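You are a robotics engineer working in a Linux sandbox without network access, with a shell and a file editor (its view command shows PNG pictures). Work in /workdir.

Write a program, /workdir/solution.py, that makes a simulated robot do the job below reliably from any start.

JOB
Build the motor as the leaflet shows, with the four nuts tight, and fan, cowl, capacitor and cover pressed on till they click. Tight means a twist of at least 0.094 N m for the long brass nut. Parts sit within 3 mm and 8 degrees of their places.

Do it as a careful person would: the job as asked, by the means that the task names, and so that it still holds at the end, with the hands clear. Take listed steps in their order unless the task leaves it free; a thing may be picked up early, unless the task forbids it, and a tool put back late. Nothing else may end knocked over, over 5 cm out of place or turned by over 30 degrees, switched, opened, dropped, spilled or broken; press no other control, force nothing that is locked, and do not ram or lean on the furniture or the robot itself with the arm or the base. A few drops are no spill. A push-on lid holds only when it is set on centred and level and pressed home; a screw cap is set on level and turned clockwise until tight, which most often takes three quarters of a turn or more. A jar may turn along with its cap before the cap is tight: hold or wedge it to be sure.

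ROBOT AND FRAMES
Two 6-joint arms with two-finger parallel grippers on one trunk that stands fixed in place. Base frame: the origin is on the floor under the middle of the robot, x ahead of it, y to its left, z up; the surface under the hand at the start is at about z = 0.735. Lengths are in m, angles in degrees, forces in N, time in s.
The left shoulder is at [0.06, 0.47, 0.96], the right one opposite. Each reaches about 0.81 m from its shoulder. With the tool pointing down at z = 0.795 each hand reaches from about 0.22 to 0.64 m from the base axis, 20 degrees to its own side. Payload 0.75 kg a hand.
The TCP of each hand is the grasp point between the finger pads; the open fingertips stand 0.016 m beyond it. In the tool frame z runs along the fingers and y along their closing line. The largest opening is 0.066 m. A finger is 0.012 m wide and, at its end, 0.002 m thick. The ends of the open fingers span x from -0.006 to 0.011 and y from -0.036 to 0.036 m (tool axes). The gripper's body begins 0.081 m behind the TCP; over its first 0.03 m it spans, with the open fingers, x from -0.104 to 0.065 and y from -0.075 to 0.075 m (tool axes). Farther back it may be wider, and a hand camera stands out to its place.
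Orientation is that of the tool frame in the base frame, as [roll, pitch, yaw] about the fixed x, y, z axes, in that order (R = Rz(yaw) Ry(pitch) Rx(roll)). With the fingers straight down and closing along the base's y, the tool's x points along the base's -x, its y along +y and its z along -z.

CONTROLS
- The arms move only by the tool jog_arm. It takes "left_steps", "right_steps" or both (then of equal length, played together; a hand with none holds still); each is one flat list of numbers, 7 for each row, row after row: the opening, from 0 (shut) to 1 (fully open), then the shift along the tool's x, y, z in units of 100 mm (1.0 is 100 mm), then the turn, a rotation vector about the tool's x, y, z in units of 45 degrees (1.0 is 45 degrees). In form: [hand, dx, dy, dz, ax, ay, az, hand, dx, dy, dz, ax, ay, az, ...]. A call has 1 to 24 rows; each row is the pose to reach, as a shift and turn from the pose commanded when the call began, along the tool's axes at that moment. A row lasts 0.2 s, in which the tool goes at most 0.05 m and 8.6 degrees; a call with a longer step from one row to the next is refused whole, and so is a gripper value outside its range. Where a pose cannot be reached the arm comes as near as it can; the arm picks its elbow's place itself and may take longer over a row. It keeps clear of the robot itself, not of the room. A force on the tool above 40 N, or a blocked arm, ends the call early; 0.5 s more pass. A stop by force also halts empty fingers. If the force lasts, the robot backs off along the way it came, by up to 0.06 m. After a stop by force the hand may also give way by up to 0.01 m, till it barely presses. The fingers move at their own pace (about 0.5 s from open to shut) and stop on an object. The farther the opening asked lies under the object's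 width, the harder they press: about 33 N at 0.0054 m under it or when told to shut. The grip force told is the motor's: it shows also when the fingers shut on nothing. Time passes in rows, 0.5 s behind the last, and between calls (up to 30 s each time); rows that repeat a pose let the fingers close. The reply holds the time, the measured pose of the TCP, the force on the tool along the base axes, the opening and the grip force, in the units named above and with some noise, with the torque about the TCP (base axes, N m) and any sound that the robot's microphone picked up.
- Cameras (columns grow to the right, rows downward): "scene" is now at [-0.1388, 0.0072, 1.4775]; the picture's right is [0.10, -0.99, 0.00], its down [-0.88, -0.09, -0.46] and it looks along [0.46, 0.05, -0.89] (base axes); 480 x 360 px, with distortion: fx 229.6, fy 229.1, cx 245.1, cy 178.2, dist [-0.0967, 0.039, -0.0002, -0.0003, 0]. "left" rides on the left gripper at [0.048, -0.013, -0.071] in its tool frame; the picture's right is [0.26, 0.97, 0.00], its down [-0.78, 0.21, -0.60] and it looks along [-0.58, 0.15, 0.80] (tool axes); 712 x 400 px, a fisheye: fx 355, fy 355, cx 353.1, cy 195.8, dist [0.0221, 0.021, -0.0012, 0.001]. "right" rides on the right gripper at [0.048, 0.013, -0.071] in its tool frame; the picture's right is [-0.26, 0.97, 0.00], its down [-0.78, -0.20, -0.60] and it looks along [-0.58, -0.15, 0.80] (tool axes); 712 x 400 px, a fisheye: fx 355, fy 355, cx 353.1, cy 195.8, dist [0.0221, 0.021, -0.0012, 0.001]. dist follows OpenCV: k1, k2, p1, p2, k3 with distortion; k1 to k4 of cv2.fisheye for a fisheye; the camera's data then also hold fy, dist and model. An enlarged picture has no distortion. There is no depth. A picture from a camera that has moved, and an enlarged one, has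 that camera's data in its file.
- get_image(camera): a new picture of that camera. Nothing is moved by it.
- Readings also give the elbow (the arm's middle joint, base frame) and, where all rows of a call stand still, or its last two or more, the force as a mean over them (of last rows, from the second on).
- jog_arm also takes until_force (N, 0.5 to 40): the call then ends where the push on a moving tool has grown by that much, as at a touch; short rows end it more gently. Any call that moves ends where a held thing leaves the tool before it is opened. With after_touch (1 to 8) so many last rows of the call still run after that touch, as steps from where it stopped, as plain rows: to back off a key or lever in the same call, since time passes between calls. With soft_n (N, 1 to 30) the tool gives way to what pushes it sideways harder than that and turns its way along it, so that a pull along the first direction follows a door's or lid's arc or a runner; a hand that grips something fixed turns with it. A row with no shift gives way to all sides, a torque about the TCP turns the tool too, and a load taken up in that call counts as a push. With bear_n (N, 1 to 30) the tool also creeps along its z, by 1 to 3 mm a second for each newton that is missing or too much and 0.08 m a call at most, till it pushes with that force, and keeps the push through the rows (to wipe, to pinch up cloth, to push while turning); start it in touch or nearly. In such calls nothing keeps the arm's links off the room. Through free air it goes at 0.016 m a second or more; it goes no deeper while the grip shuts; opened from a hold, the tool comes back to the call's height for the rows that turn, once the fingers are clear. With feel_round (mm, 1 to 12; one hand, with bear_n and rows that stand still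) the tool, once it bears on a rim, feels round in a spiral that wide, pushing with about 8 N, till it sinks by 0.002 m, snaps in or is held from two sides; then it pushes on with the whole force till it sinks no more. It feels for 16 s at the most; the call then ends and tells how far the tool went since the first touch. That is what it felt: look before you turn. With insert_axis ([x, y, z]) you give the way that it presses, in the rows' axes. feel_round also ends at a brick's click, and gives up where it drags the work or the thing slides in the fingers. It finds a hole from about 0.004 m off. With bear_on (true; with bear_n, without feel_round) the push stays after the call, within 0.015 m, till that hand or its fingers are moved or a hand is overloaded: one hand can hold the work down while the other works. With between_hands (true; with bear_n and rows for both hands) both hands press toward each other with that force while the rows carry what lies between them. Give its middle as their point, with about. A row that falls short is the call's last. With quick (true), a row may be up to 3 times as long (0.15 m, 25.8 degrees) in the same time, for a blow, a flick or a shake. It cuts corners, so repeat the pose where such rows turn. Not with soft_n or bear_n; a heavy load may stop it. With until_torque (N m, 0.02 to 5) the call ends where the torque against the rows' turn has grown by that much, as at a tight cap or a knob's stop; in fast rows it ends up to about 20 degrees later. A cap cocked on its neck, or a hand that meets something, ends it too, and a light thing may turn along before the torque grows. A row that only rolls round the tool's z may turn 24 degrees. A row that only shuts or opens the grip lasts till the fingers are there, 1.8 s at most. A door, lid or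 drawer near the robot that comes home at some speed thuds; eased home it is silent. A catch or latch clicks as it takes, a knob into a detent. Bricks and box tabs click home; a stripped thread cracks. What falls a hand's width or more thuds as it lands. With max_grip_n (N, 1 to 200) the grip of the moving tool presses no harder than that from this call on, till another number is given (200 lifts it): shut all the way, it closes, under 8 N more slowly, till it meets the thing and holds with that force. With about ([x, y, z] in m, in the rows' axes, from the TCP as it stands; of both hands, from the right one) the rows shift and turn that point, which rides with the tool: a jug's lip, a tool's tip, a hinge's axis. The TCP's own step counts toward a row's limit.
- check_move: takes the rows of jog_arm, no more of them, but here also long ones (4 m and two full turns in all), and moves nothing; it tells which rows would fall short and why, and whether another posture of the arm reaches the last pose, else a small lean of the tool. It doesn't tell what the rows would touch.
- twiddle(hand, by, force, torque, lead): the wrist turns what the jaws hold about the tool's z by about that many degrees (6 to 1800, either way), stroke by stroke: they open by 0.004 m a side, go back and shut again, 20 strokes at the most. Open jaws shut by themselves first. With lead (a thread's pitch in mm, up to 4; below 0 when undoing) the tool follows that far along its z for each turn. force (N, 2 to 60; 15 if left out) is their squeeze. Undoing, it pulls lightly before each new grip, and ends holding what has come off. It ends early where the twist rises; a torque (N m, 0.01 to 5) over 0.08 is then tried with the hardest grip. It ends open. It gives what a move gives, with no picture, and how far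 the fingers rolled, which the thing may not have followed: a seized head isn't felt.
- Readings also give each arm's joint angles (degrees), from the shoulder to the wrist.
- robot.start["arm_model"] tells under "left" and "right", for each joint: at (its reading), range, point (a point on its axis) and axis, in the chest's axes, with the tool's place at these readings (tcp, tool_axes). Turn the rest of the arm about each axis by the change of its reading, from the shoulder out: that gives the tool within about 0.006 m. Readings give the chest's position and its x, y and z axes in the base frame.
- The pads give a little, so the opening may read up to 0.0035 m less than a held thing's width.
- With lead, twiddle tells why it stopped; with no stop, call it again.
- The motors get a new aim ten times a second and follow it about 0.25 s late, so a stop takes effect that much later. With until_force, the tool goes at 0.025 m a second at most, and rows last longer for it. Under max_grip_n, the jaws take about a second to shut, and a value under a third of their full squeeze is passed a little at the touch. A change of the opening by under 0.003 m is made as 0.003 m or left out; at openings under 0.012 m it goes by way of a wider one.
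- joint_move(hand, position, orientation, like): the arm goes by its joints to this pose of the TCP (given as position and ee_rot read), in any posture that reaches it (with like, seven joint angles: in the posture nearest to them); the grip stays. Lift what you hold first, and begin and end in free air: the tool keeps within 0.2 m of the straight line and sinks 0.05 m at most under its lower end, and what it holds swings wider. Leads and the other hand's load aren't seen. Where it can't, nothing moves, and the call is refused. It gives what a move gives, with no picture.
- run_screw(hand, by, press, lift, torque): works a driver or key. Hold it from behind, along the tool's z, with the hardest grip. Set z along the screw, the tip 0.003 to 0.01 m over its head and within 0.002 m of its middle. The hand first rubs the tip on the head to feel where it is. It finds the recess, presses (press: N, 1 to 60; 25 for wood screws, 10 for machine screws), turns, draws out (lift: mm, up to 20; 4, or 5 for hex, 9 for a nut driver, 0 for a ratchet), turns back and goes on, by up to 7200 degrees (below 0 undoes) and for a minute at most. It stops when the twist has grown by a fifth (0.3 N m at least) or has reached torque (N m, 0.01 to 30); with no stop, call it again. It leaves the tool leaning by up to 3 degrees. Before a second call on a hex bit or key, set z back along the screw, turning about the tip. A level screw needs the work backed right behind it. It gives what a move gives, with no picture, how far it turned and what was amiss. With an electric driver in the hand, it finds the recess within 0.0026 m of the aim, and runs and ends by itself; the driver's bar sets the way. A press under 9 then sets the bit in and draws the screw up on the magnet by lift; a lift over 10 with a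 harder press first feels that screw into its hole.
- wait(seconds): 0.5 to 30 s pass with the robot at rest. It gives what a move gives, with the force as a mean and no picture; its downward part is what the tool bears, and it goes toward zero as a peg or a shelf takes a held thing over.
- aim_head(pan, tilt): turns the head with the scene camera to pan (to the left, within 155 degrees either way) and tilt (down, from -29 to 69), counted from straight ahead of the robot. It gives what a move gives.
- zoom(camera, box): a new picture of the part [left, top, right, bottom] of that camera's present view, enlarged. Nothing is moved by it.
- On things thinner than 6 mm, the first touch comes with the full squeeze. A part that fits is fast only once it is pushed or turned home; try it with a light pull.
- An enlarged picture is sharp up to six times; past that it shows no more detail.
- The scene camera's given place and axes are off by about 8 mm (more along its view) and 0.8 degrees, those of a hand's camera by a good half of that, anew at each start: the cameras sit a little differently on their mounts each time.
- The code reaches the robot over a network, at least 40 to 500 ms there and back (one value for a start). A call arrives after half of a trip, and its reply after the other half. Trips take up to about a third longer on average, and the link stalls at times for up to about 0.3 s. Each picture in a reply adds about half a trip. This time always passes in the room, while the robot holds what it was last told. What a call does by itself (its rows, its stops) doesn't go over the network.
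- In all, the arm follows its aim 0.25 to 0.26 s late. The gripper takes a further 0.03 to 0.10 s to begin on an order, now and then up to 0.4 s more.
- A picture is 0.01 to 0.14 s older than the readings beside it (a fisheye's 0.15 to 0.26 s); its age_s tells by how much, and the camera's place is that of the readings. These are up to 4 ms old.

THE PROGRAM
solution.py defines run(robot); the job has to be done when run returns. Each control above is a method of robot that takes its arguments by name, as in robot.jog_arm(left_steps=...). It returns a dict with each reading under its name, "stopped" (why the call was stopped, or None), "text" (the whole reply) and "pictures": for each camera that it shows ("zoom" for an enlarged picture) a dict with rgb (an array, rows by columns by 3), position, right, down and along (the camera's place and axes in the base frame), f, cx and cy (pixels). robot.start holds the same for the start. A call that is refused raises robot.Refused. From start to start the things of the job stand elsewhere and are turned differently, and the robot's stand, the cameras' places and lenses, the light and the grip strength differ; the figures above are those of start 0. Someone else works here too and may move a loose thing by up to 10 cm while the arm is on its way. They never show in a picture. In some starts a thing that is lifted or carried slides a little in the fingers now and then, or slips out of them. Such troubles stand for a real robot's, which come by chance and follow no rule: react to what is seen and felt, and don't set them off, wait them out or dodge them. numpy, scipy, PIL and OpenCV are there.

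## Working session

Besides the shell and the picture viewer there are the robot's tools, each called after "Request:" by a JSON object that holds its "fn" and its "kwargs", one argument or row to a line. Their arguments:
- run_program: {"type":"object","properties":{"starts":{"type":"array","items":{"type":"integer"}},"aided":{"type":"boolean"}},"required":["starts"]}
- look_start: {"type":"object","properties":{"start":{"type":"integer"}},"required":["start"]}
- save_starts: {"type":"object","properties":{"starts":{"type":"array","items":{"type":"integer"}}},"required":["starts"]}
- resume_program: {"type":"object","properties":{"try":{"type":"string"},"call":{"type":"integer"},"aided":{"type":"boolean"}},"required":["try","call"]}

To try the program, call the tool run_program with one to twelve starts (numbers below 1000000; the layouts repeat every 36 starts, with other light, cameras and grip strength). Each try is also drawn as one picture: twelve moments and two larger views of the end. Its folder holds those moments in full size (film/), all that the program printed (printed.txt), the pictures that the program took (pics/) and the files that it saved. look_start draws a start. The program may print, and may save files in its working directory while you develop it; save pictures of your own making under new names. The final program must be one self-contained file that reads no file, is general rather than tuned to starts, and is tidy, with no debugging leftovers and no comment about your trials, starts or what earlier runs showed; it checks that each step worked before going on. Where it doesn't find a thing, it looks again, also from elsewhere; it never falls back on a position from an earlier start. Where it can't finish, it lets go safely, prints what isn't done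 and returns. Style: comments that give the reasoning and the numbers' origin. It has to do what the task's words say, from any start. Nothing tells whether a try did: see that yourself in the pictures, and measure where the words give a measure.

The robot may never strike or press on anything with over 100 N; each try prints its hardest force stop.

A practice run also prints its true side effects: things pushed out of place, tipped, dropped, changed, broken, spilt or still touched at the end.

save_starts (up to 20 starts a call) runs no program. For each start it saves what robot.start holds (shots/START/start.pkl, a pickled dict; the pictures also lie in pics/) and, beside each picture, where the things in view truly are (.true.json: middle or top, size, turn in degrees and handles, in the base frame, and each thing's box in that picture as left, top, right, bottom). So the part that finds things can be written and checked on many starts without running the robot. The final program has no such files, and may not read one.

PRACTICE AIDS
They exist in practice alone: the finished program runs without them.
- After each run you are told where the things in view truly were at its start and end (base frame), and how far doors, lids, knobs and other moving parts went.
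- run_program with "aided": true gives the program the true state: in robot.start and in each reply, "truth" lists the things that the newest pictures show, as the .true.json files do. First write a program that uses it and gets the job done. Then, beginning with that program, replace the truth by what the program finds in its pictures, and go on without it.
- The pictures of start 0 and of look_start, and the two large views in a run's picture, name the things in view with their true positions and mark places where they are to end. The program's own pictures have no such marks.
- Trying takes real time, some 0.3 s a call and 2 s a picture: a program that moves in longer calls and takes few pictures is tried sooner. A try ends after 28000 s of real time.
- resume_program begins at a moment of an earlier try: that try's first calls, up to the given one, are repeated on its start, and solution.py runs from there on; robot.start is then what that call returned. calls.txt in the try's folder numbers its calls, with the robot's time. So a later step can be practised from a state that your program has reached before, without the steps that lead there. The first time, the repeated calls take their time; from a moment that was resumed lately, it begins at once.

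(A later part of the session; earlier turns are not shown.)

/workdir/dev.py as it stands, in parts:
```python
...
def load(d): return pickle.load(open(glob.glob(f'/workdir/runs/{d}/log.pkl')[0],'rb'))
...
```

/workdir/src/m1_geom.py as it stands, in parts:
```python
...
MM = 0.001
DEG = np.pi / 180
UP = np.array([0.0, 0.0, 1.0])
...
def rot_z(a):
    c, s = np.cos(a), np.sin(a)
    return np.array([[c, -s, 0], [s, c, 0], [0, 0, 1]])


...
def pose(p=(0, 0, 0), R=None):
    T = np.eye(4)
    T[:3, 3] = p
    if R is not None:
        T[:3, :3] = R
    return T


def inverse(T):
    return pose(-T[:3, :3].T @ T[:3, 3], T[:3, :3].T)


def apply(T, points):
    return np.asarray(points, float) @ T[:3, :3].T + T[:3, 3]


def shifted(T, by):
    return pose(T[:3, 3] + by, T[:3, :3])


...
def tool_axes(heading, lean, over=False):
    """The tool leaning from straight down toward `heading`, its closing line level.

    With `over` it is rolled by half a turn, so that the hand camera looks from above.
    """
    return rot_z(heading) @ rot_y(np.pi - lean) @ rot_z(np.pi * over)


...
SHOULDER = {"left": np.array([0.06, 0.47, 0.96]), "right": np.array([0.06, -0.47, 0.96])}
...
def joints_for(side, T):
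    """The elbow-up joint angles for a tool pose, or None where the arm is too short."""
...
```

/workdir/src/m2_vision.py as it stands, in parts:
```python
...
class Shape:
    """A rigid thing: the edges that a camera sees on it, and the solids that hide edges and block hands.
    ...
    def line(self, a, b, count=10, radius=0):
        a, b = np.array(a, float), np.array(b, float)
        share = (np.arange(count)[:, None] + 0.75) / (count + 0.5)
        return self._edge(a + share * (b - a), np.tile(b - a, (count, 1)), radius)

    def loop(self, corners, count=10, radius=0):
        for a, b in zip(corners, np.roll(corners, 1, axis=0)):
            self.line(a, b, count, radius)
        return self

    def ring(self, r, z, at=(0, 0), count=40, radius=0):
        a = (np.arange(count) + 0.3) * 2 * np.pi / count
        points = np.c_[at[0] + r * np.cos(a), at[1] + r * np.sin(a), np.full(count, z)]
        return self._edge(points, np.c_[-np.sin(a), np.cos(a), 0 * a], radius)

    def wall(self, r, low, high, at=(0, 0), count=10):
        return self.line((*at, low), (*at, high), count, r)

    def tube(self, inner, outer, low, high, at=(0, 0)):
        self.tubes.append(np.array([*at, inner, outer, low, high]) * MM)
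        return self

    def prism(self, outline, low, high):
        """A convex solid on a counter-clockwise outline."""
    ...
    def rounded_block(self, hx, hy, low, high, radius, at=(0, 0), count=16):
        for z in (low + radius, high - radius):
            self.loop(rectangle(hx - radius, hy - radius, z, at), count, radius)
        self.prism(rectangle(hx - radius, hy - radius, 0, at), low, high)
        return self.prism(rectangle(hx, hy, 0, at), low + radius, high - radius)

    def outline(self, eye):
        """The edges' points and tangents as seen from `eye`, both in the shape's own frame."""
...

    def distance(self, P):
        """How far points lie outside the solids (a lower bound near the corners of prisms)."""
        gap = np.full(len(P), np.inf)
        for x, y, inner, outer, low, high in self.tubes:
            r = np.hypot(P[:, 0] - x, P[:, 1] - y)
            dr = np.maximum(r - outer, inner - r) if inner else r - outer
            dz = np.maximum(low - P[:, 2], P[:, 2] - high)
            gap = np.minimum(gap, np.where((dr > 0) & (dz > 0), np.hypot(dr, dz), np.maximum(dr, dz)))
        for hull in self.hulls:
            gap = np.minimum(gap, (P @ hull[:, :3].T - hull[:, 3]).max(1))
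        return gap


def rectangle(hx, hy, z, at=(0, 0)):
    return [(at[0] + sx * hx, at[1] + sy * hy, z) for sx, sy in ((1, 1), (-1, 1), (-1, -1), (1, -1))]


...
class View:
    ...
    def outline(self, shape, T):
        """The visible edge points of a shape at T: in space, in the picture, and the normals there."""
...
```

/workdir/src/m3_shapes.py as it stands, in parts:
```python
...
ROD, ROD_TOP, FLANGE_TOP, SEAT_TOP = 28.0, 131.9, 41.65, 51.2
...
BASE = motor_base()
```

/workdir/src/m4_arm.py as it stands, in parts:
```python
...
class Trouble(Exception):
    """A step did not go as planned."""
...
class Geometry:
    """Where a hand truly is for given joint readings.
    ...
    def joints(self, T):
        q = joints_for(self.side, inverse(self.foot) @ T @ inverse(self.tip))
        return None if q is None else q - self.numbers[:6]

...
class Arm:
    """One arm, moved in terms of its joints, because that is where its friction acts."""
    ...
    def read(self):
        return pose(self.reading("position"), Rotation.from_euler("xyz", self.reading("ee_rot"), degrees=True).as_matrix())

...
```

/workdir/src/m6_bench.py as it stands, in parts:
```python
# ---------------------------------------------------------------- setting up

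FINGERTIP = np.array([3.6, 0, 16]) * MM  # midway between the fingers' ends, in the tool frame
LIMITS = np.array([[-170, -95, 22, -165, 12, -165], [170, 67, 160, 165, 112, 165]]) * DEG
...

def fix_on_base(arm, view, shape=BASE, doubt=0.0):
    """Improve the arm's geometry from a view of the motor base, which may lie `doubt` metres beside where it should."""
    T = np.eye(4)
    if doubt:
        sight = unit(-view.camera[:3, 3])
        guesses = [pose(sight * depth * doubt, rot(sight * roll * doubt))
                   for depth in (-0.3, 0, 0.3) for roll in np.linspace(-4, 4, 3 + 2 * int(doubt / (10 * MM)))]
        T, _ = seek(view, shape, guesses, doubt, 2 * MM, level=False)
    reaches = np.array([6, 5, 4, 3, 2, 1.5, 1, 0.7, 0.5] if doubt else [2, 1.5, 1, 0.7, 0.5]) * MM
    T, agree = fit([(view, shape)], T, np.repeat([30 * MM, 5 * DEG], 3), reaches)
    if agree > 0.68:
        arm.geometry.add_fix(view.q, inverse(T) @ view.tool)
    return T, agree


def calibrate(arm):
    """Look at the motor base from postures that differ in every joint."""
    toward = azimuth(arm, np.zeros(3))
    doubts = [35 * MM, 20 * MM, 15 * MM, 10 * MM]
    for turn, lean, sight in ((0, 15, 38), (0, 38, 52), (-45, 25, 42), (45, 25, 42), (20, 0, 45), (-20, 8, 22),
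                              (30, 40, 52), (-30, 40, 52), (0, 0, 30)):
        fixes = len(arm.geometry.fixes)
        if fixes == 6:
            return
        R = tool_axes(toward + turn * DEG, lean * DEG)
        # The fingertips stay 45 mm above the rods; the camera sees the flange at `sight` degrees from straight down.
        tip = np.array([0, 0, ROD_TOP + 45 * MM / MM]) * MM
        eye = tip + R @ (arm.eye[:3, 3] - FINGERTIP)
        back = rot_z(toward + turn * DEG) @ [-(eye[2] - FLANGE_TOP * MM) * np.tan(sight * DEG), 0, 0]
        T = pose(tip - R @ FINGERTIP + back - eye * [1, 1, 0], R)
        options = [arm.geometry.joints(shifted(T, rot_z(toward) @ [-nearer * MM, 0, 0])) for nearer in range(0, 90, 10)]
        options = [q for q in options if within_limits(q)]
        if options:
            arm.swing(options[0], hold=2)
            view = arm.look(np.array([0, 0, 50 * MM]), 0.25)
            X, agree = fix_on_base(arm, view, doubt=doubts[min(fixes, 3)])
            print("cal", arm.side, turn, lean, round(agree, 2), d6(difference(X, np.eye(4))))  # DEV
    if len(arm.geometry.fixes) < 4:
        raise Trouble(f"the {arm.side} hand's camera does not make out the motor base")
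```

View /workdir/tmp/m.png

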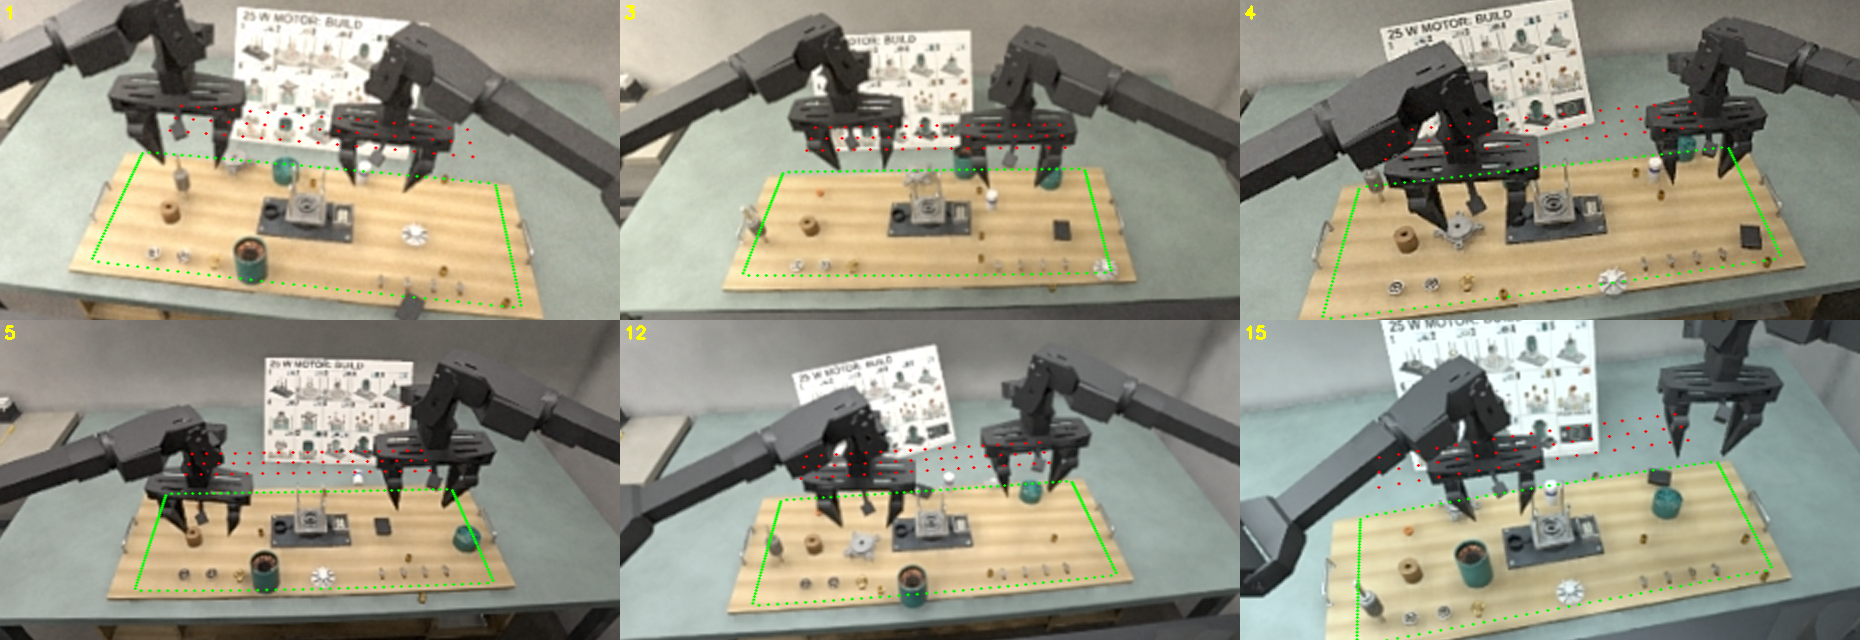

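```bash
cd /workdir
cat >> src/m3_shapes.py <<'EOF'


def hexagon(z):
    return [(7.45 * np.cos(a), 7.45 * np.sin(a), z) for a in np.radians(np.arange(0, 360, 60))]


def nut_shape():
    shape = Shape().prism(hexagon(0), 0, 18)
    for z in (0, 18):
        shape.loop(hexagon(z), 5).ring(3.35, z, count=18)
    for a, b in zip(hexagon(0), hexagon(18)):
        shape.line(a, b, 7)
    return shape


def rotor_shape():
    shape = Shape().ring(3.75, 127, count=20).ring(5, 125.8, count=20).wall(5, 88, 125, count=20).wall(5, 2, 32, count=12)
    shape.ring(6.9, 85.6, count=20).ring(8.4, 82, count=20).ring(14.25, 81.8).ring(14.4, 38.7).wall(15.4, 44, 77, count=16)
    return shape.tube(0, 5, 1, 125.8).tube(0, 14.25, 38.7, 81.8).tube(0, 15.4, 43.3, 77.3)


def shield_shape():
    shape = Shape().ring(5.9, 24, count=24).ring(25.6, 24).ring(26.6, 23.1).ring(29.9, 16).ring(29.9, 10.3)
    shape.wall(26.6, 16, 23, count=3).tube(5.9, 26.6, 5, 23.1).tube(5.9, 29.9, 10.3, 16).tube(5.9, 16.3, 0, 24)
    for x, y, _ in rectangle(ROD, ROD, 0):
        shape.ring(8, 16, (x, y), 20).ring(3.55, 16, (x, y), 14).ring(8, 10.3, (x, y), 20).tube(3.55, 8, 10.3, 16, (x, y))
    return shape


def fan_shape():
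    shape = Shape().ring(25, 1.5, count=60).ring(9, 13.1, count=30).ring(8.05, 14.1, count=30).tube(0, 25, 0, 1.5).tube(0, 9, 0, 13.1)
    for R in (rot_z(blade * 40 * DEG) for blade in range(9)):
        for side in (0.9, -0.9):
            shape.line(R @ [10, side, 12.4], R @ [24.8, side, 12.4], 5)
        shape.line(R @ [24.8, 0, 2], R @ [24.8, 0, 12.4], 3).prism(np.array(rectangle(7.9, 0.9, 0, (16.9, 0))) @ R.T, 0, 12.4)
    return shape


def cowl_shape():
    shape = Shape().ring(30, 0, count=60).wall(30, 0, 33, count=14).tube(27, 30, 0, 33).tube(0, 30, 31, 33)
    for r in (30, 27, 23.3, 21, 17.8, 15.5, 12.3, 10.1, 6.9):  # the grille
        shape.ring(r, 32.95, count=int(1.5 * r))
    return shape


class Kind:
    """A kind of part, its frame at the middle of its foot.

    `fold`: its symmetry about z (0 if round). `grip`: the height at which the pads touch it. `holds`: the ways
    to take it, each as the hand's heading (degrees, None for any), the width between the pads and how far ahead
    of the axis they touch. `squeeze`: the grip force.
    """

    def __init__(self, name, shape, radius, height, grip, holds, fold=0, squeeze=200):
        self.name, self.shape, self.fold, self.squeeze = name, shape, fold, squeeze
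        self.radius, self.height, self.grip, self.holds = radius * MM, height * MM, grip * MM, holds
        self.middle = np.array([0, 0, self.height / 2])
        self.hull = np.vstack([shape.outline(eye)[0] for eye in ((1, 0, 0), (0, 1, 0))])


SPRING = Kind("wave spring", Shape().ring(12.9, 2, count=60).ring(8.5, 2).ring(12.9, 0, count=60).tube(8.5, 12.9, 0, 2),
              13, 2, 1, [(None, 25.8, 0)], squeeze=12)
BEARING = Kind("bearing", Shape().ring(12.75, 8, count=50).ring(11.05, 8, count=50).ring(7.07, 8).ring(5.85, 8, count=30)
               .ring(5.15, 7.25, count=30).ring(12.9, 0.6, count=50).wall(12.9, 1, 7.5, count=5).tube(5.15, 12.9, 0.6, 7.9),
               13, 8, 6.5, [(None, 25.8, 0)], squeeze=20)
STATOR = Kind("stator", Shape().ring(30, 72, count=70).ring(28, 72).ring(27, 71, count=60).ring(30, 0, count=70).ring(17.2, 56)
              .wall(30, 0, 72, count=24).tube(27, 30, 0, 71).tube(17.2, 27, 14, 56), 30, 72, 66, [(None, 60, 0)])
ROTOR = Kind("rotor", rotor_shape(), 15.5, 127, 116, [(None, 10, 0)])
SHIELD = Kind("top end shield", shield_shape(), 47.6, 24, 21.5, [(None, 53.2, 0)], fold=4)
WASHER = Kind("washer", Shape().ring(7.35, 2).ring(3.55, 2, count=30).ring(7.5, 0.2).tube(3.55, 7.4, 0.2, 2),
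              7.5, 2, 1, [(None, 15, 0)], squeeze=12)
NUT = Kind("nut", nut_shape(), 7.5, 18, 13, [(0, 12.9, 0)], fold=6)
SLINGER = Kind("slinger ring", Shape().ring(10, 5, count=50).ring(5.9, 5, count=30).ring(5.05, 4.3, count=30).ring(10, 0.1, count=50)
               .wall(10, 0, 5, count=3).tube(5.05, 10, 0.1, 5), 10, 5, 4, [(None, 20, 0)], squeeze=12)
# Of nine blades none are opposite; two that are 160 degrees apart face each other along a chord.
FAN = Kind("fan", fan_shape(), 25, 14, 9, [(10, 49.2, 4.3), (-170, 49.2, -4.3)], fold=9, squeeze=20)
COWL = Kind("cowl", cowl_shape(), 30, 33, 28, [(None, 60, 0)], squeeze=20)
CAPACITOR = Kind("capacitor", Shape().ring(10.95, 52.3).ring(12.5, 50.9).ring(12.5, 40).ring(12.5, 30.1).ring(12.5, 1.5)
                 .wall(12.5, 2, 50, count=20).tube(0, 12.5, 1.5, 50.9), 12.5, 52.3, 43, [(None, 25, 0)], squeeze=20)
COVER = Kind("cover", Shape().rounded_block(24.9, 18.9, 6.4, 16.4, 1.2, count=14).loop(rectangle(21.3, 15.3, 0.3), 8)
             .prism(rectangle(21.3, 15.3, 0), 0.3, 6.4), 31, 16.4, 13, [(0, 37.8, 0), (90, 49.8, 0)], fold=2, squeeze=20)


class Part:
    def __init__(self, kind, T):
        self.kind, self.pose, self.fitted = kind, T, False

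    @property
    def middle(self):
        return apply(self.pose, self.kind.middle)


# The kit's tray, 12 mm thick, with its holders at fixed places about the motor (mm).
TRAY, TABLE = ((-180, -450), (155, 450)), -12 * MM
NESTS = [(SPRING, (-125, 160, 8)), (BEARING, (-125, 220, 6)), (BEARING, (-125, 280, 6)), (SLINGER, (85, 280, 6))]
NESTS += [(WASHER, (-130, -150 - 48 * k, 8)) for k in range(4)]
ROTOR_STAND = (-26, 277)


def fixtures():
    shape = Shape().tube(5.4, 19, 0, 34.6, ROTOR_STAND)
    for kind, (x, y, z) in NESTS:
        if kind in (SPRING, WASHER):
            shape.prism(rectangle(kind.radius / MM + 6, 0.42 * kind.radius / MM, 0, (x, y)), 0, z)
        else:
            shape.tube(0, 6, 0, z, (x, y))
    for y in (435, -435):  # handles
        shape.prism(rectangle(72, 10, 0, (-10, y)), 0, 40)
    return shape


FIXTURES = fixtures()
EOF
cat > src/m5_plan.py <<'EOF'
# ---------------------------------------------------------------- room for the hand

FINGERTIP = np.array([3.6, 0, 16]) * MM  # midway between the fingers' ends, in the tool frame
PAD = np.array([3.6, 0, 13.5]) * MM  # where the pads are to touch a part
# Joint ranges with a margin; the elbow and the wrist's pitch are kept off their straight, singular positions.
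LIMITS = np.array([[-170, -95, 24, -165, 12, -165], [170, 67, 160, 165, 112, 165]]) * DEG


def within_limits(q):
    return q is not None and bool(((q >= LIMITS[0]) & (q <= LIMITS[1])).all())


def box_points(low, high, spacing):
    axes = [np.linspace(a, b, 2 + int((b - a) / spacing)) for a, b in zip(low, high)]
    grid = np.stack(np.meshgrid(*axes, indexing="ij"), -1).reshape(-1, 3)
    return grid[((grid == low) | (grid == high)).any(1)] * MM


def finger_points():
    """Points on the finger at +y when shut: a wedge that grows toward the hand."""
    points = []
    for back in np.r_[0:20:2.5, 20:98:4]:
        grown = min(back, 68)
        x0, x1, y0, y1 = -1.25 - 0.361 * grown, 8.5 + 0.2 * grown, 0.099 * grown, 2.1 + 0.437 * grown
        xs, ys = np.linspace(x0, x1, 3 + int((x1 - x0) / 4)), np.linspace(y0, y1, 2 + int((y1 - y0) / 4))
        points += [(x, y, 16 - back) for x in xs for y in ys if x in (x0, x1) or y in (y0, y1)]
    return np.array(points) * MM


FINGER_POINTS = finger_points()
# Rail, camera and the housing opposite it, as the robot's description bounds them.
BODY_POINTS = np.vstack([box_points((-28, -75, -111), (28, 75, -81), 6), box_points((28, -23, -105), (65, 23, -68), 6),
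                         box_points((-104, -24, -135), (-28, 24, -84), 10), box_points((-35, -35, -230), (35, 35, -111), 18)])


def hand_points(width):
    finger = FINGER_POINTS + [0, width / 2, 0]
    return np.vstack([finger, finger * [1, -1, 1], BODY_POINTS])


def floor_under(points):
    on_tray = ((points[..., :2] > (np.array(TRAY[0]) - 3) * MM) & (points[..., :2] < (np.array(TRAY[1]) + 3) * MM)).all(-1)
    return np.where(on_tray, 0, TABLE)


class Bench:
    """What stands where."""

    def __init__(self, stand):
        self.parts = []
        # The robot's own platform overhangs the near edge (the robot keeps 15 mm off it); the leaflet stands behind.
        walls = Shape().prism(rectangle(300, 900, 0, (-107, 0)), 770, 848)
        self.fixed = [(BASE, np.eye(4)), (FIXTURES, np.eye(4)), (walls, stand),
                      (Shape().prism(rectangle(50, 500, 0, (285, 0)), -20, 400), np.eye(4))]

    def solids(self, but=()):
        return [(BASE, np.eye(4))] + [(p.kind.shape, p.pose) for p in self.parts if p not in but]

    def room(self, points, but=(), floor=True):
        """The least distance from points to anything on the bench; 30 mm stands for any more."""
        gap = min(30 * MM, (points[:, 2] - floor_under(points)).min() if floor else np.inf)
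        low = points[points[:, 2] < 0.2]
        for shape, T in self.fixed:
            gap = min(gap, shape.distance(apply(inverse(T), low), gap).min(initial=gap))
        for part in self.parts:
            if part not in but:
                near = low[np.linalg.norm(low - part.middle, axis=1) < np.hypot(part.kind.radius, part.kind.height / 2) + gap]
                if len(near):
                    gap = min(gap, part.kind.shape.distance(apply(inverse(part.pose), near), gap).min())
        return gap


# ---------------------------------------------------------------- choosing grasps

def azimuth(arm, point):
    way = point - apply(arm.geometry.foot, SHOULDER[arm.side])
    return np.arctan2(way[1], way[0])


def rest_joints(side):
    """The hand drawn back to its own side, above everything and out of the head camera's way."""
    return joints_for(side, pose(SHOULDER[side] + [0.28, 0, 0.10], tool_axes(0, 0)))


class Grasp:
    """The tool's pose in a part's frame, with the pads' distance when shut on it and when open."""

    def __init__(self, kind, heading, lean, width, ahead=0.0):
        R = tool_axes(heading, lean)
        self.tool = pose(rot_z(heading) @ [ahead * MM, 0, kind.grip] - R @ PAD, R)
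        self.heading, self.lean, self.width = heading, lean, width * MM
        self.wide = min(Arm.JAWS, self.width + 12 * MM)
        self.loose = min(Arm.JAWS, self.width + 5 * MM)


def grasps(kind, lean):
    for heading, width, ahead in kind.holds:
        for turn in np.arange(0, 360, 7.5 if heading is None else 360 / kind.fold):
            yield Grasp(kind, ((heading or 0) + turn) * DEG, lean, width, ahead)


def backed(T, by):
    return shifted(T, -by * T[:3, 2])


def strain(arm, poses):
    """How awkward the postures for these tool poses are; infinite if one cannot be reached."""
    worst = 0.0
    for T in poses:
        q = arm.geometry.joints(T)
        if not within_limits(q):
            return np.inf
        # A nearly straight elbow or wrist, or a much rolled forearm, makes the hand follow its command badly.
        worst = max(worst, max(0, 42 * DEG - q[2]) / (9 * DEG) + max(0, 30 * DEG - q[4]) / (12 * DEG)
                    + (q[3] / (70 * DEG)) ** 2 + (q[5] / (160 * DEG)) ** 2)
    return worst


def crowding(gap, enough=7 * MM, least=1.5 * MM):
    return np.inf if gap < least else 6 * max(0, 1 - gap / enough) ** 2


LOOK_FROM = 45 * MM  # how far the open hand stands back from a part to look at it


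def pick_crowding(bench, part, grasp):
    T, hand = part.pose @ grasp.tool, hand_points(grasp.wide)
    at_grasp = apply(T, hand)
    if (at_grasp[:, 2] - floor_under(at_grasp)).min() < 1.5 * MM:
        return np.inf
    if part.kind.shape.distance(apply(grasp.tool, hand)).min() < 1.5 * MM:
        return np.inf
    return max(crowding(bench.room(apply(X, hand), [part], floor=False), 10 * MM, 2.5 * MM)
               for X in (T, backed(T, LOOK_FROM / 2), backed(T, LOOK_FROM), shifted(T, 20 * MM * UP)))


def place_crowding(bench, part, grasp, T, rise):
    hand = hand_points(grasp.loose)
    gap = 30 * MM
    for height in np.linspace(0, rise, 2 + int(rise / (20 * MM))):
        gap = min(gap, bench.room(apply(shifted(T, height * UP), hand), [part], floor=False))
        if gap < 1 * MM:
            break
    return crowding(gap, 5 * MM, 1 * MM)


class Goal:
    """Where a part is let go (`pose`), and how far above that it has to come in. `fold` as for a Kind."""

    def __init__(self, T, rise, fold=0):
        self.pose, self.rise, self.fold = T, rise, fold

    def turned(self, grasp):
        """The poses that are as good as each other for the part."""
        yaws = np.arange(0, 360, 360 / self.fold) * DEG if self.fold else np.arange(0, 360, 7.5) * DEG - grasp.heading
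        return [self.pose @ pose(R=rot_z(yaw)) for yaw in yaws]


class Plan:
    def __init__(self, cost, arm, grasp, pose_at_goal):
        self.cost, self.arm, self.grasp, self.target = cost, arm, grasp, pose_at_goal


def best_plan(bench, arms, part, goal, leans=np.arange(0, 61, 5) * DEG):
    """The arm, grasp and turn with which a part is best taken and brought to a goal, or None."""
    options, known = [], {}

    def remembered(key, work):
        if key not in known:
            known[key] = work()
        return known[key]

    for arm, lean in itertools.product(arms, leans):
        for grasp in grasps(part.kind, lean):
            T = part.pose @ grasp.tool
            taking = strain(arm, (T, backed(T, LOOK_FROM), shifted(T, 20 * MM * UP))) + (lean / (30 * DEG)) ** 2
            for target in goal.turned(grasp) if taking < np.inf else ():
                there = target @ grasp.tool
                key = (arm.side, *np.round(there[:3].ravel(), 4))
                cost = taking + 2 * remembered(key, lambda: strain(arm, (there, shifted(there, goal.rise * UP))))
                if cost < np.inf:
                    options.append((cost, arm, grasp, target, key))
    best = None
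    for cost, arm, grasp, target, key in sorted(options, key=lambda option: option[0]):
        if best and cost >= best.cost:
            break
        cost += remembered(key[1:], lambda: place_crowding(bench, part, grasp, target @ grasp.tool, goal.rise))
        if cost < (best.cost if best else np.inf):
            cost += remembered(grasp, lambda: pick_crowding(bench, part, grasp))
            if cost < (best.cost if best else np.inf):
                best = Plan(cost, arm, grasp, target)
    return best


# ---------------------------------------------------------------- ways through the air

def drawn_in(arm, T):
    """Joint angles for T, or for the nearest pose toward the shoulder that can be reached."""
    toward = rot_z(azimuth(arm, T[:3, 3])) @ [1, 0, 0]
    for back in np.arange(0, 200, 10) * MM:
        q = arm.geometry.joints(shifted(T, -back * toward))
        if q is not None and q[2] > LIMITS[0, 2]:
            return q
    return None


def route(bench, arm, goal, points, but=()):
    """Joint angles to swing through, so that `points` (tool frame) get to `goal` well clear of everything."""
    start, tool = arm.q, arm.geometry.tool
    ends = [apply(tool(q), points) for q in (start, goal)]
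    ends_room = [bench.room(P, but) for P in ends]

    def spare(a, b):
        moved = np.linalg.norm(apply(tool(a), points) - apply(tool(b), points), axis=1).max()
        least = np.inf
        for q in np.linspace(a, b, 3 + int(moved / (12 * MM)))[1:-1]:
            P = apply(tool(q), points)
            # In a fast swing the hand strays by 15 mm; near the ends it is slow, and may be as near as the ends are.
            needed = min(15 * MM, *(room - 1 * MM + 0.15 * np.linalg.norm(P - end, axis=1).max() for room, end in zip(ends_room, ends)))
            least = min(least, bench.room(P, but) - needed)
            if least < -10 * MM:
                break
        return least

    def raised(q, lowest, height):
        return drawn_in(arm, shifted(tool(q), (height - lowest) * UP)) if height > lowest + 10 * MM else None

    lows = [P[:, 2].min() for P in ends]
    best = (-np.inf, None)
    for height in (0, 60 * MM, 110 * MM, 160 * MM, 200 * MM):
        vias = [raised(q, low, height) for q, low in zip((start, goal), lows)]
        path = [start] + [q for q in vias if q is not None] + [goal]
        room = min(spare(a, b) for a, b in zip(path, path[1:]))
        if room >= 0:
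            return path[1:]
        best = max(best, (room, path[1:]), key=lambda option: option[0])
    if best[0] < -6 * MM:
        raise Trouble(f"no clear way for the {arm.side} hand")
    return best[1]
EOF
python3 - <<'EOF'
import re
p='/workdir/src/m6_bench.py'; t=open(p).read()
t=t[:t.index('FINGERTIP =')]+t[t.index('def fix_on_base'):]
t=t.replace('# ---------------------------------------------------------------- setting up\n\n','# ---------------------------------------------------------------- setting up\n\n').replace('np.array([0, 0, ROD_TOP + 45 * MM / MM]) * MM','(ROD_TOP + 45) * MM * UP')
open(p,'w').write(t)
p='/workdir/src/m2_vision.py'; t=open(p).read()
old=t[t.index('    def distance(self, P):'):t.index('def rectangle(')]
new='''    def distance(self, P, beyond=np.inf):
        """How far points lie outside the solids (a lower bound near the corners of prisms), up to `beyond`."""
        gap = np.full(len(P), beyond)
        if not len(P):
            return gap
        least, most = P.min(0), P.max(0)
        for x, y, inner, outer, low, high in self.tubes:
            if (least < np.array([x + outer, y + outer, high]) + beyond).all() and (most > np.array([x - outer, y - outer, low]) - beyond).all():
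                r = np.hypot(P[:, 0] - x, P[:, 1] - y)
                dr = np.maximum(r - outer, inner - r) if inner else r - outer
                dz = np.maximum(low - P[:, 2], P[:, 2] - high)
                gap = np.minimum(gap, np.where((dr > 0) & (dz > 0), np.hypot(dr, dz), np.maximum(dr, dz)))
        for hull in self.hulls:
            if (np.minimum(hull[:, :3] * least, hull[:, :3] * most).sum(1) - hull[:, 3]).max() < beyond:
                gap = np.minimum(gap, (hull[:, :3] @ P.T - hull[:, 3:]).max(0))
        return gap


'''
open(p,'w').write(t.replace(old,new))
EOF
cat > plant.py <<'EOF'
from dev import *
KN={'wave spring':SPRING,'small ball bearing':BEARING,'small stator':STATOR,'small rotor':ROTOR,'top end shield':SHIELD,'tie rod washer':WASHER,'slinger ring':SLINGER,'long brass nut':NUT,'cooling fan':FAN,'fan cowl':COWL,'white capacitor':CAPACITOR}
def truth(n):
    t=json.load(open(glob.glob(f'shots/{n}/**/*scene*.true.json',recursive=True)[0])); t=t if isinstance(t,list) else t['things']
    M=np.array(t[0]['centre'])+[0.125,-0.16,-0.009]; return M,t
class FakeArm:
    def __init__(s,side,stand): s.side=side; s.geometry=Geometry(side,stand); s.q=rest_joints(side)
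def G(x,y,z,rise,fold=0): return Goal(pose(np.array([x,y,z])*MM),rise*MM,fold)
if __name__=='__main__':
  for n in map(int,sys.argv[1:]):
    M,t=truth(n); b=Bench(pose(-M)); A=[FakeArm(s,pose(-M)) for s in SHOULDER]
    for x in t:
        if x['name'] in KN: k=KN[x['name']]; b.parts.append(Part(k,pose(np.array(x['centre'])-M-k.middle,rot_z(x['yaw']*DEG))))
    steps=[(SPRING,G(0,0,57,90),41.8),(BEARING,G(0,0,50.5,95),43.8),(STATOR,G(0,0,42,105),41.7),(ROTOR,G(0,0,18,110),18),(BEARING,G(0,0,132,25),104),(SHIELD,G(0,0,106,50,4),103.6)]
    steps+=[(WASHER,G(x,y,127,25),119.7) for x,y,_ in rectangle(28,28,0)]+[(NUT,G(x,y,128,25),121.7) for x,y,_ in rectangle(28,28,0)]+[(SLINGER,G(0,0,132,25),127.7),(FAN,G(0,0,134,25),134)]
    out=[]; t0=time.time()
    for k,g,z in steps:
        c=[p for p in b.parts if p.kind is k and not p.fitted]
        if not c: continue
        c.sort(key=lambda p:abs(p.pose[1,3]-g.pose[1,3]*10)); p=c[0]; pl=best_plan(b,A,p,g)
        if pl: T=pl.target@pl.grasp.tool; out.append(f"{k.name[:4]} {pl.arm.side[0]}{pl.grasp.lean/DEG:.0f}/{np.degrees(np.arctan2(-T[0,1],T[1,1])):.0f} {pl.cost:.0f}")
        else: out.append(k.name[:4]+' NONE')
        p.pose=pose([*g.pose[:2,3],z*MM]); p.fitted=True
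    print(n,M[:2],'%.0fs'%(time.time()-t0),' | '.join(out),flush=True)
EOF
python3 plant.py 0 1 4 5 15 3
```

```text
0 [0.39 0.05] 15s wave l35/-135 7 | bear NONE | stat l0/-83 0 | roto l5/-53 0 | bear l0/-52 0 | top  l10/-15 1 | wash r25/60 2 | wash r30/112 3 | wash r5/60 1 | wash r25/112 2 | nut l0/-45 0 | nut r20/60 1 | nut r10/60 0 | nut r15/53 1 | slin l0/-53 0 | fan r20/83 1
1 [0.49 0.05] 9s wave l35/-45 6 | bear NONE | stat l25/-0 2 | roto l20/-45 0 | bear l15/-45 1 | top  l15/-75 0 | wash l25/23 3 | wash l35/-60 5 | wash r20/53 1 | wash r35/75 6 | nut r45/52 3 | nut r35/52 2 | nut r25/53 2 | slin l15/-45 0 | fan r35/60 2
4 [0.54 0.  ] 7s wave l35/-45 5 | bear NONE | stat l50/0 5 | roto l40/-45 2 | bear l30/-45 2 | top  l35/-15 4 | wash r40/45 4 | wash r40/7 6 | wash r20/45 1 | wash r45/83 6 | nut l35/-38 2 | nut r30/45 2 | nut r20/45 1 | nut r35/38 2 | slin l30/-45 2 | fan l30/-45 2
5 [ 0.54 -0.05] 9s wave l40/-45 6 | bear NONE | stat r35/0 2 | roto l45/-45 4 | bear l40/-45 3 | top  l45/-75 8 | wash r35/45 2 | wash r35/-8 5 | wash r10/37 1 | wash r40/90 6 | nut l40/-45 3 | nut NONE | nut r15/38 2 | nut r25/38 1 | slin l40/-45 3 | fan r25/7 2
15 [ 0.44 -0.1 ] 10s wave l35/-45 8 | bear NONE | stat r15/7 0 | roto l40/-53 3 | bear r35/22 2 | top  l40/-83 3 | wash r5/45 0 | wash r0/112 0 | wash r0/45 0 | wash r0/-22 0 | nut NONE | nut r0/45 0 | nut r0/45 0 | nut r0/38 1 | slin l35/-53 3 | fan r0/7 0
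3 [0.44 0.1 ] 11s wave l35/45 6 | bear NONE | stat l35/-0 3 | roto l5/-45 0 | bear l0/-45 0 | top  l10/-22 0 | wash l5/23 1 | wash l20/-45 1 | wash r25/60 2 | wash l30/-45 4 | nut l0/-38 0 | nut r35/60 3 | nut NONE | nut l5/-45 0 | slin l0/-45 0 | fan r40/75 3
```

```bash
cd /workdir && ls && wc -l src/*.py
```

```text
an1.py
an10.py
an11.py
an2.py
an3.py
an4.py
an5.py
an6.py
an7.py
an8.py
an9.py
ba0.py
ba1.py
base1.py
build.py
dev.py
devlog.py
ef.py
exp1.py
exp2.py
exp3.py
fing.py
kerr.py
kfit.py
kfit2.py
kin.py
lib0.py
mont.py
parts1.py
pics
plant.py
prof.py
runs
shots
solution.py
src
st2.py
start0
stiff.py
tmp
  126 src/m1_geom.py
  283 src/m2_vision.py
  155 src/m3_shapes.py
  213 src/m4_arm.py
  239 src/m5_plan.py
   41 src/m6_bench.py
 1057 total
```

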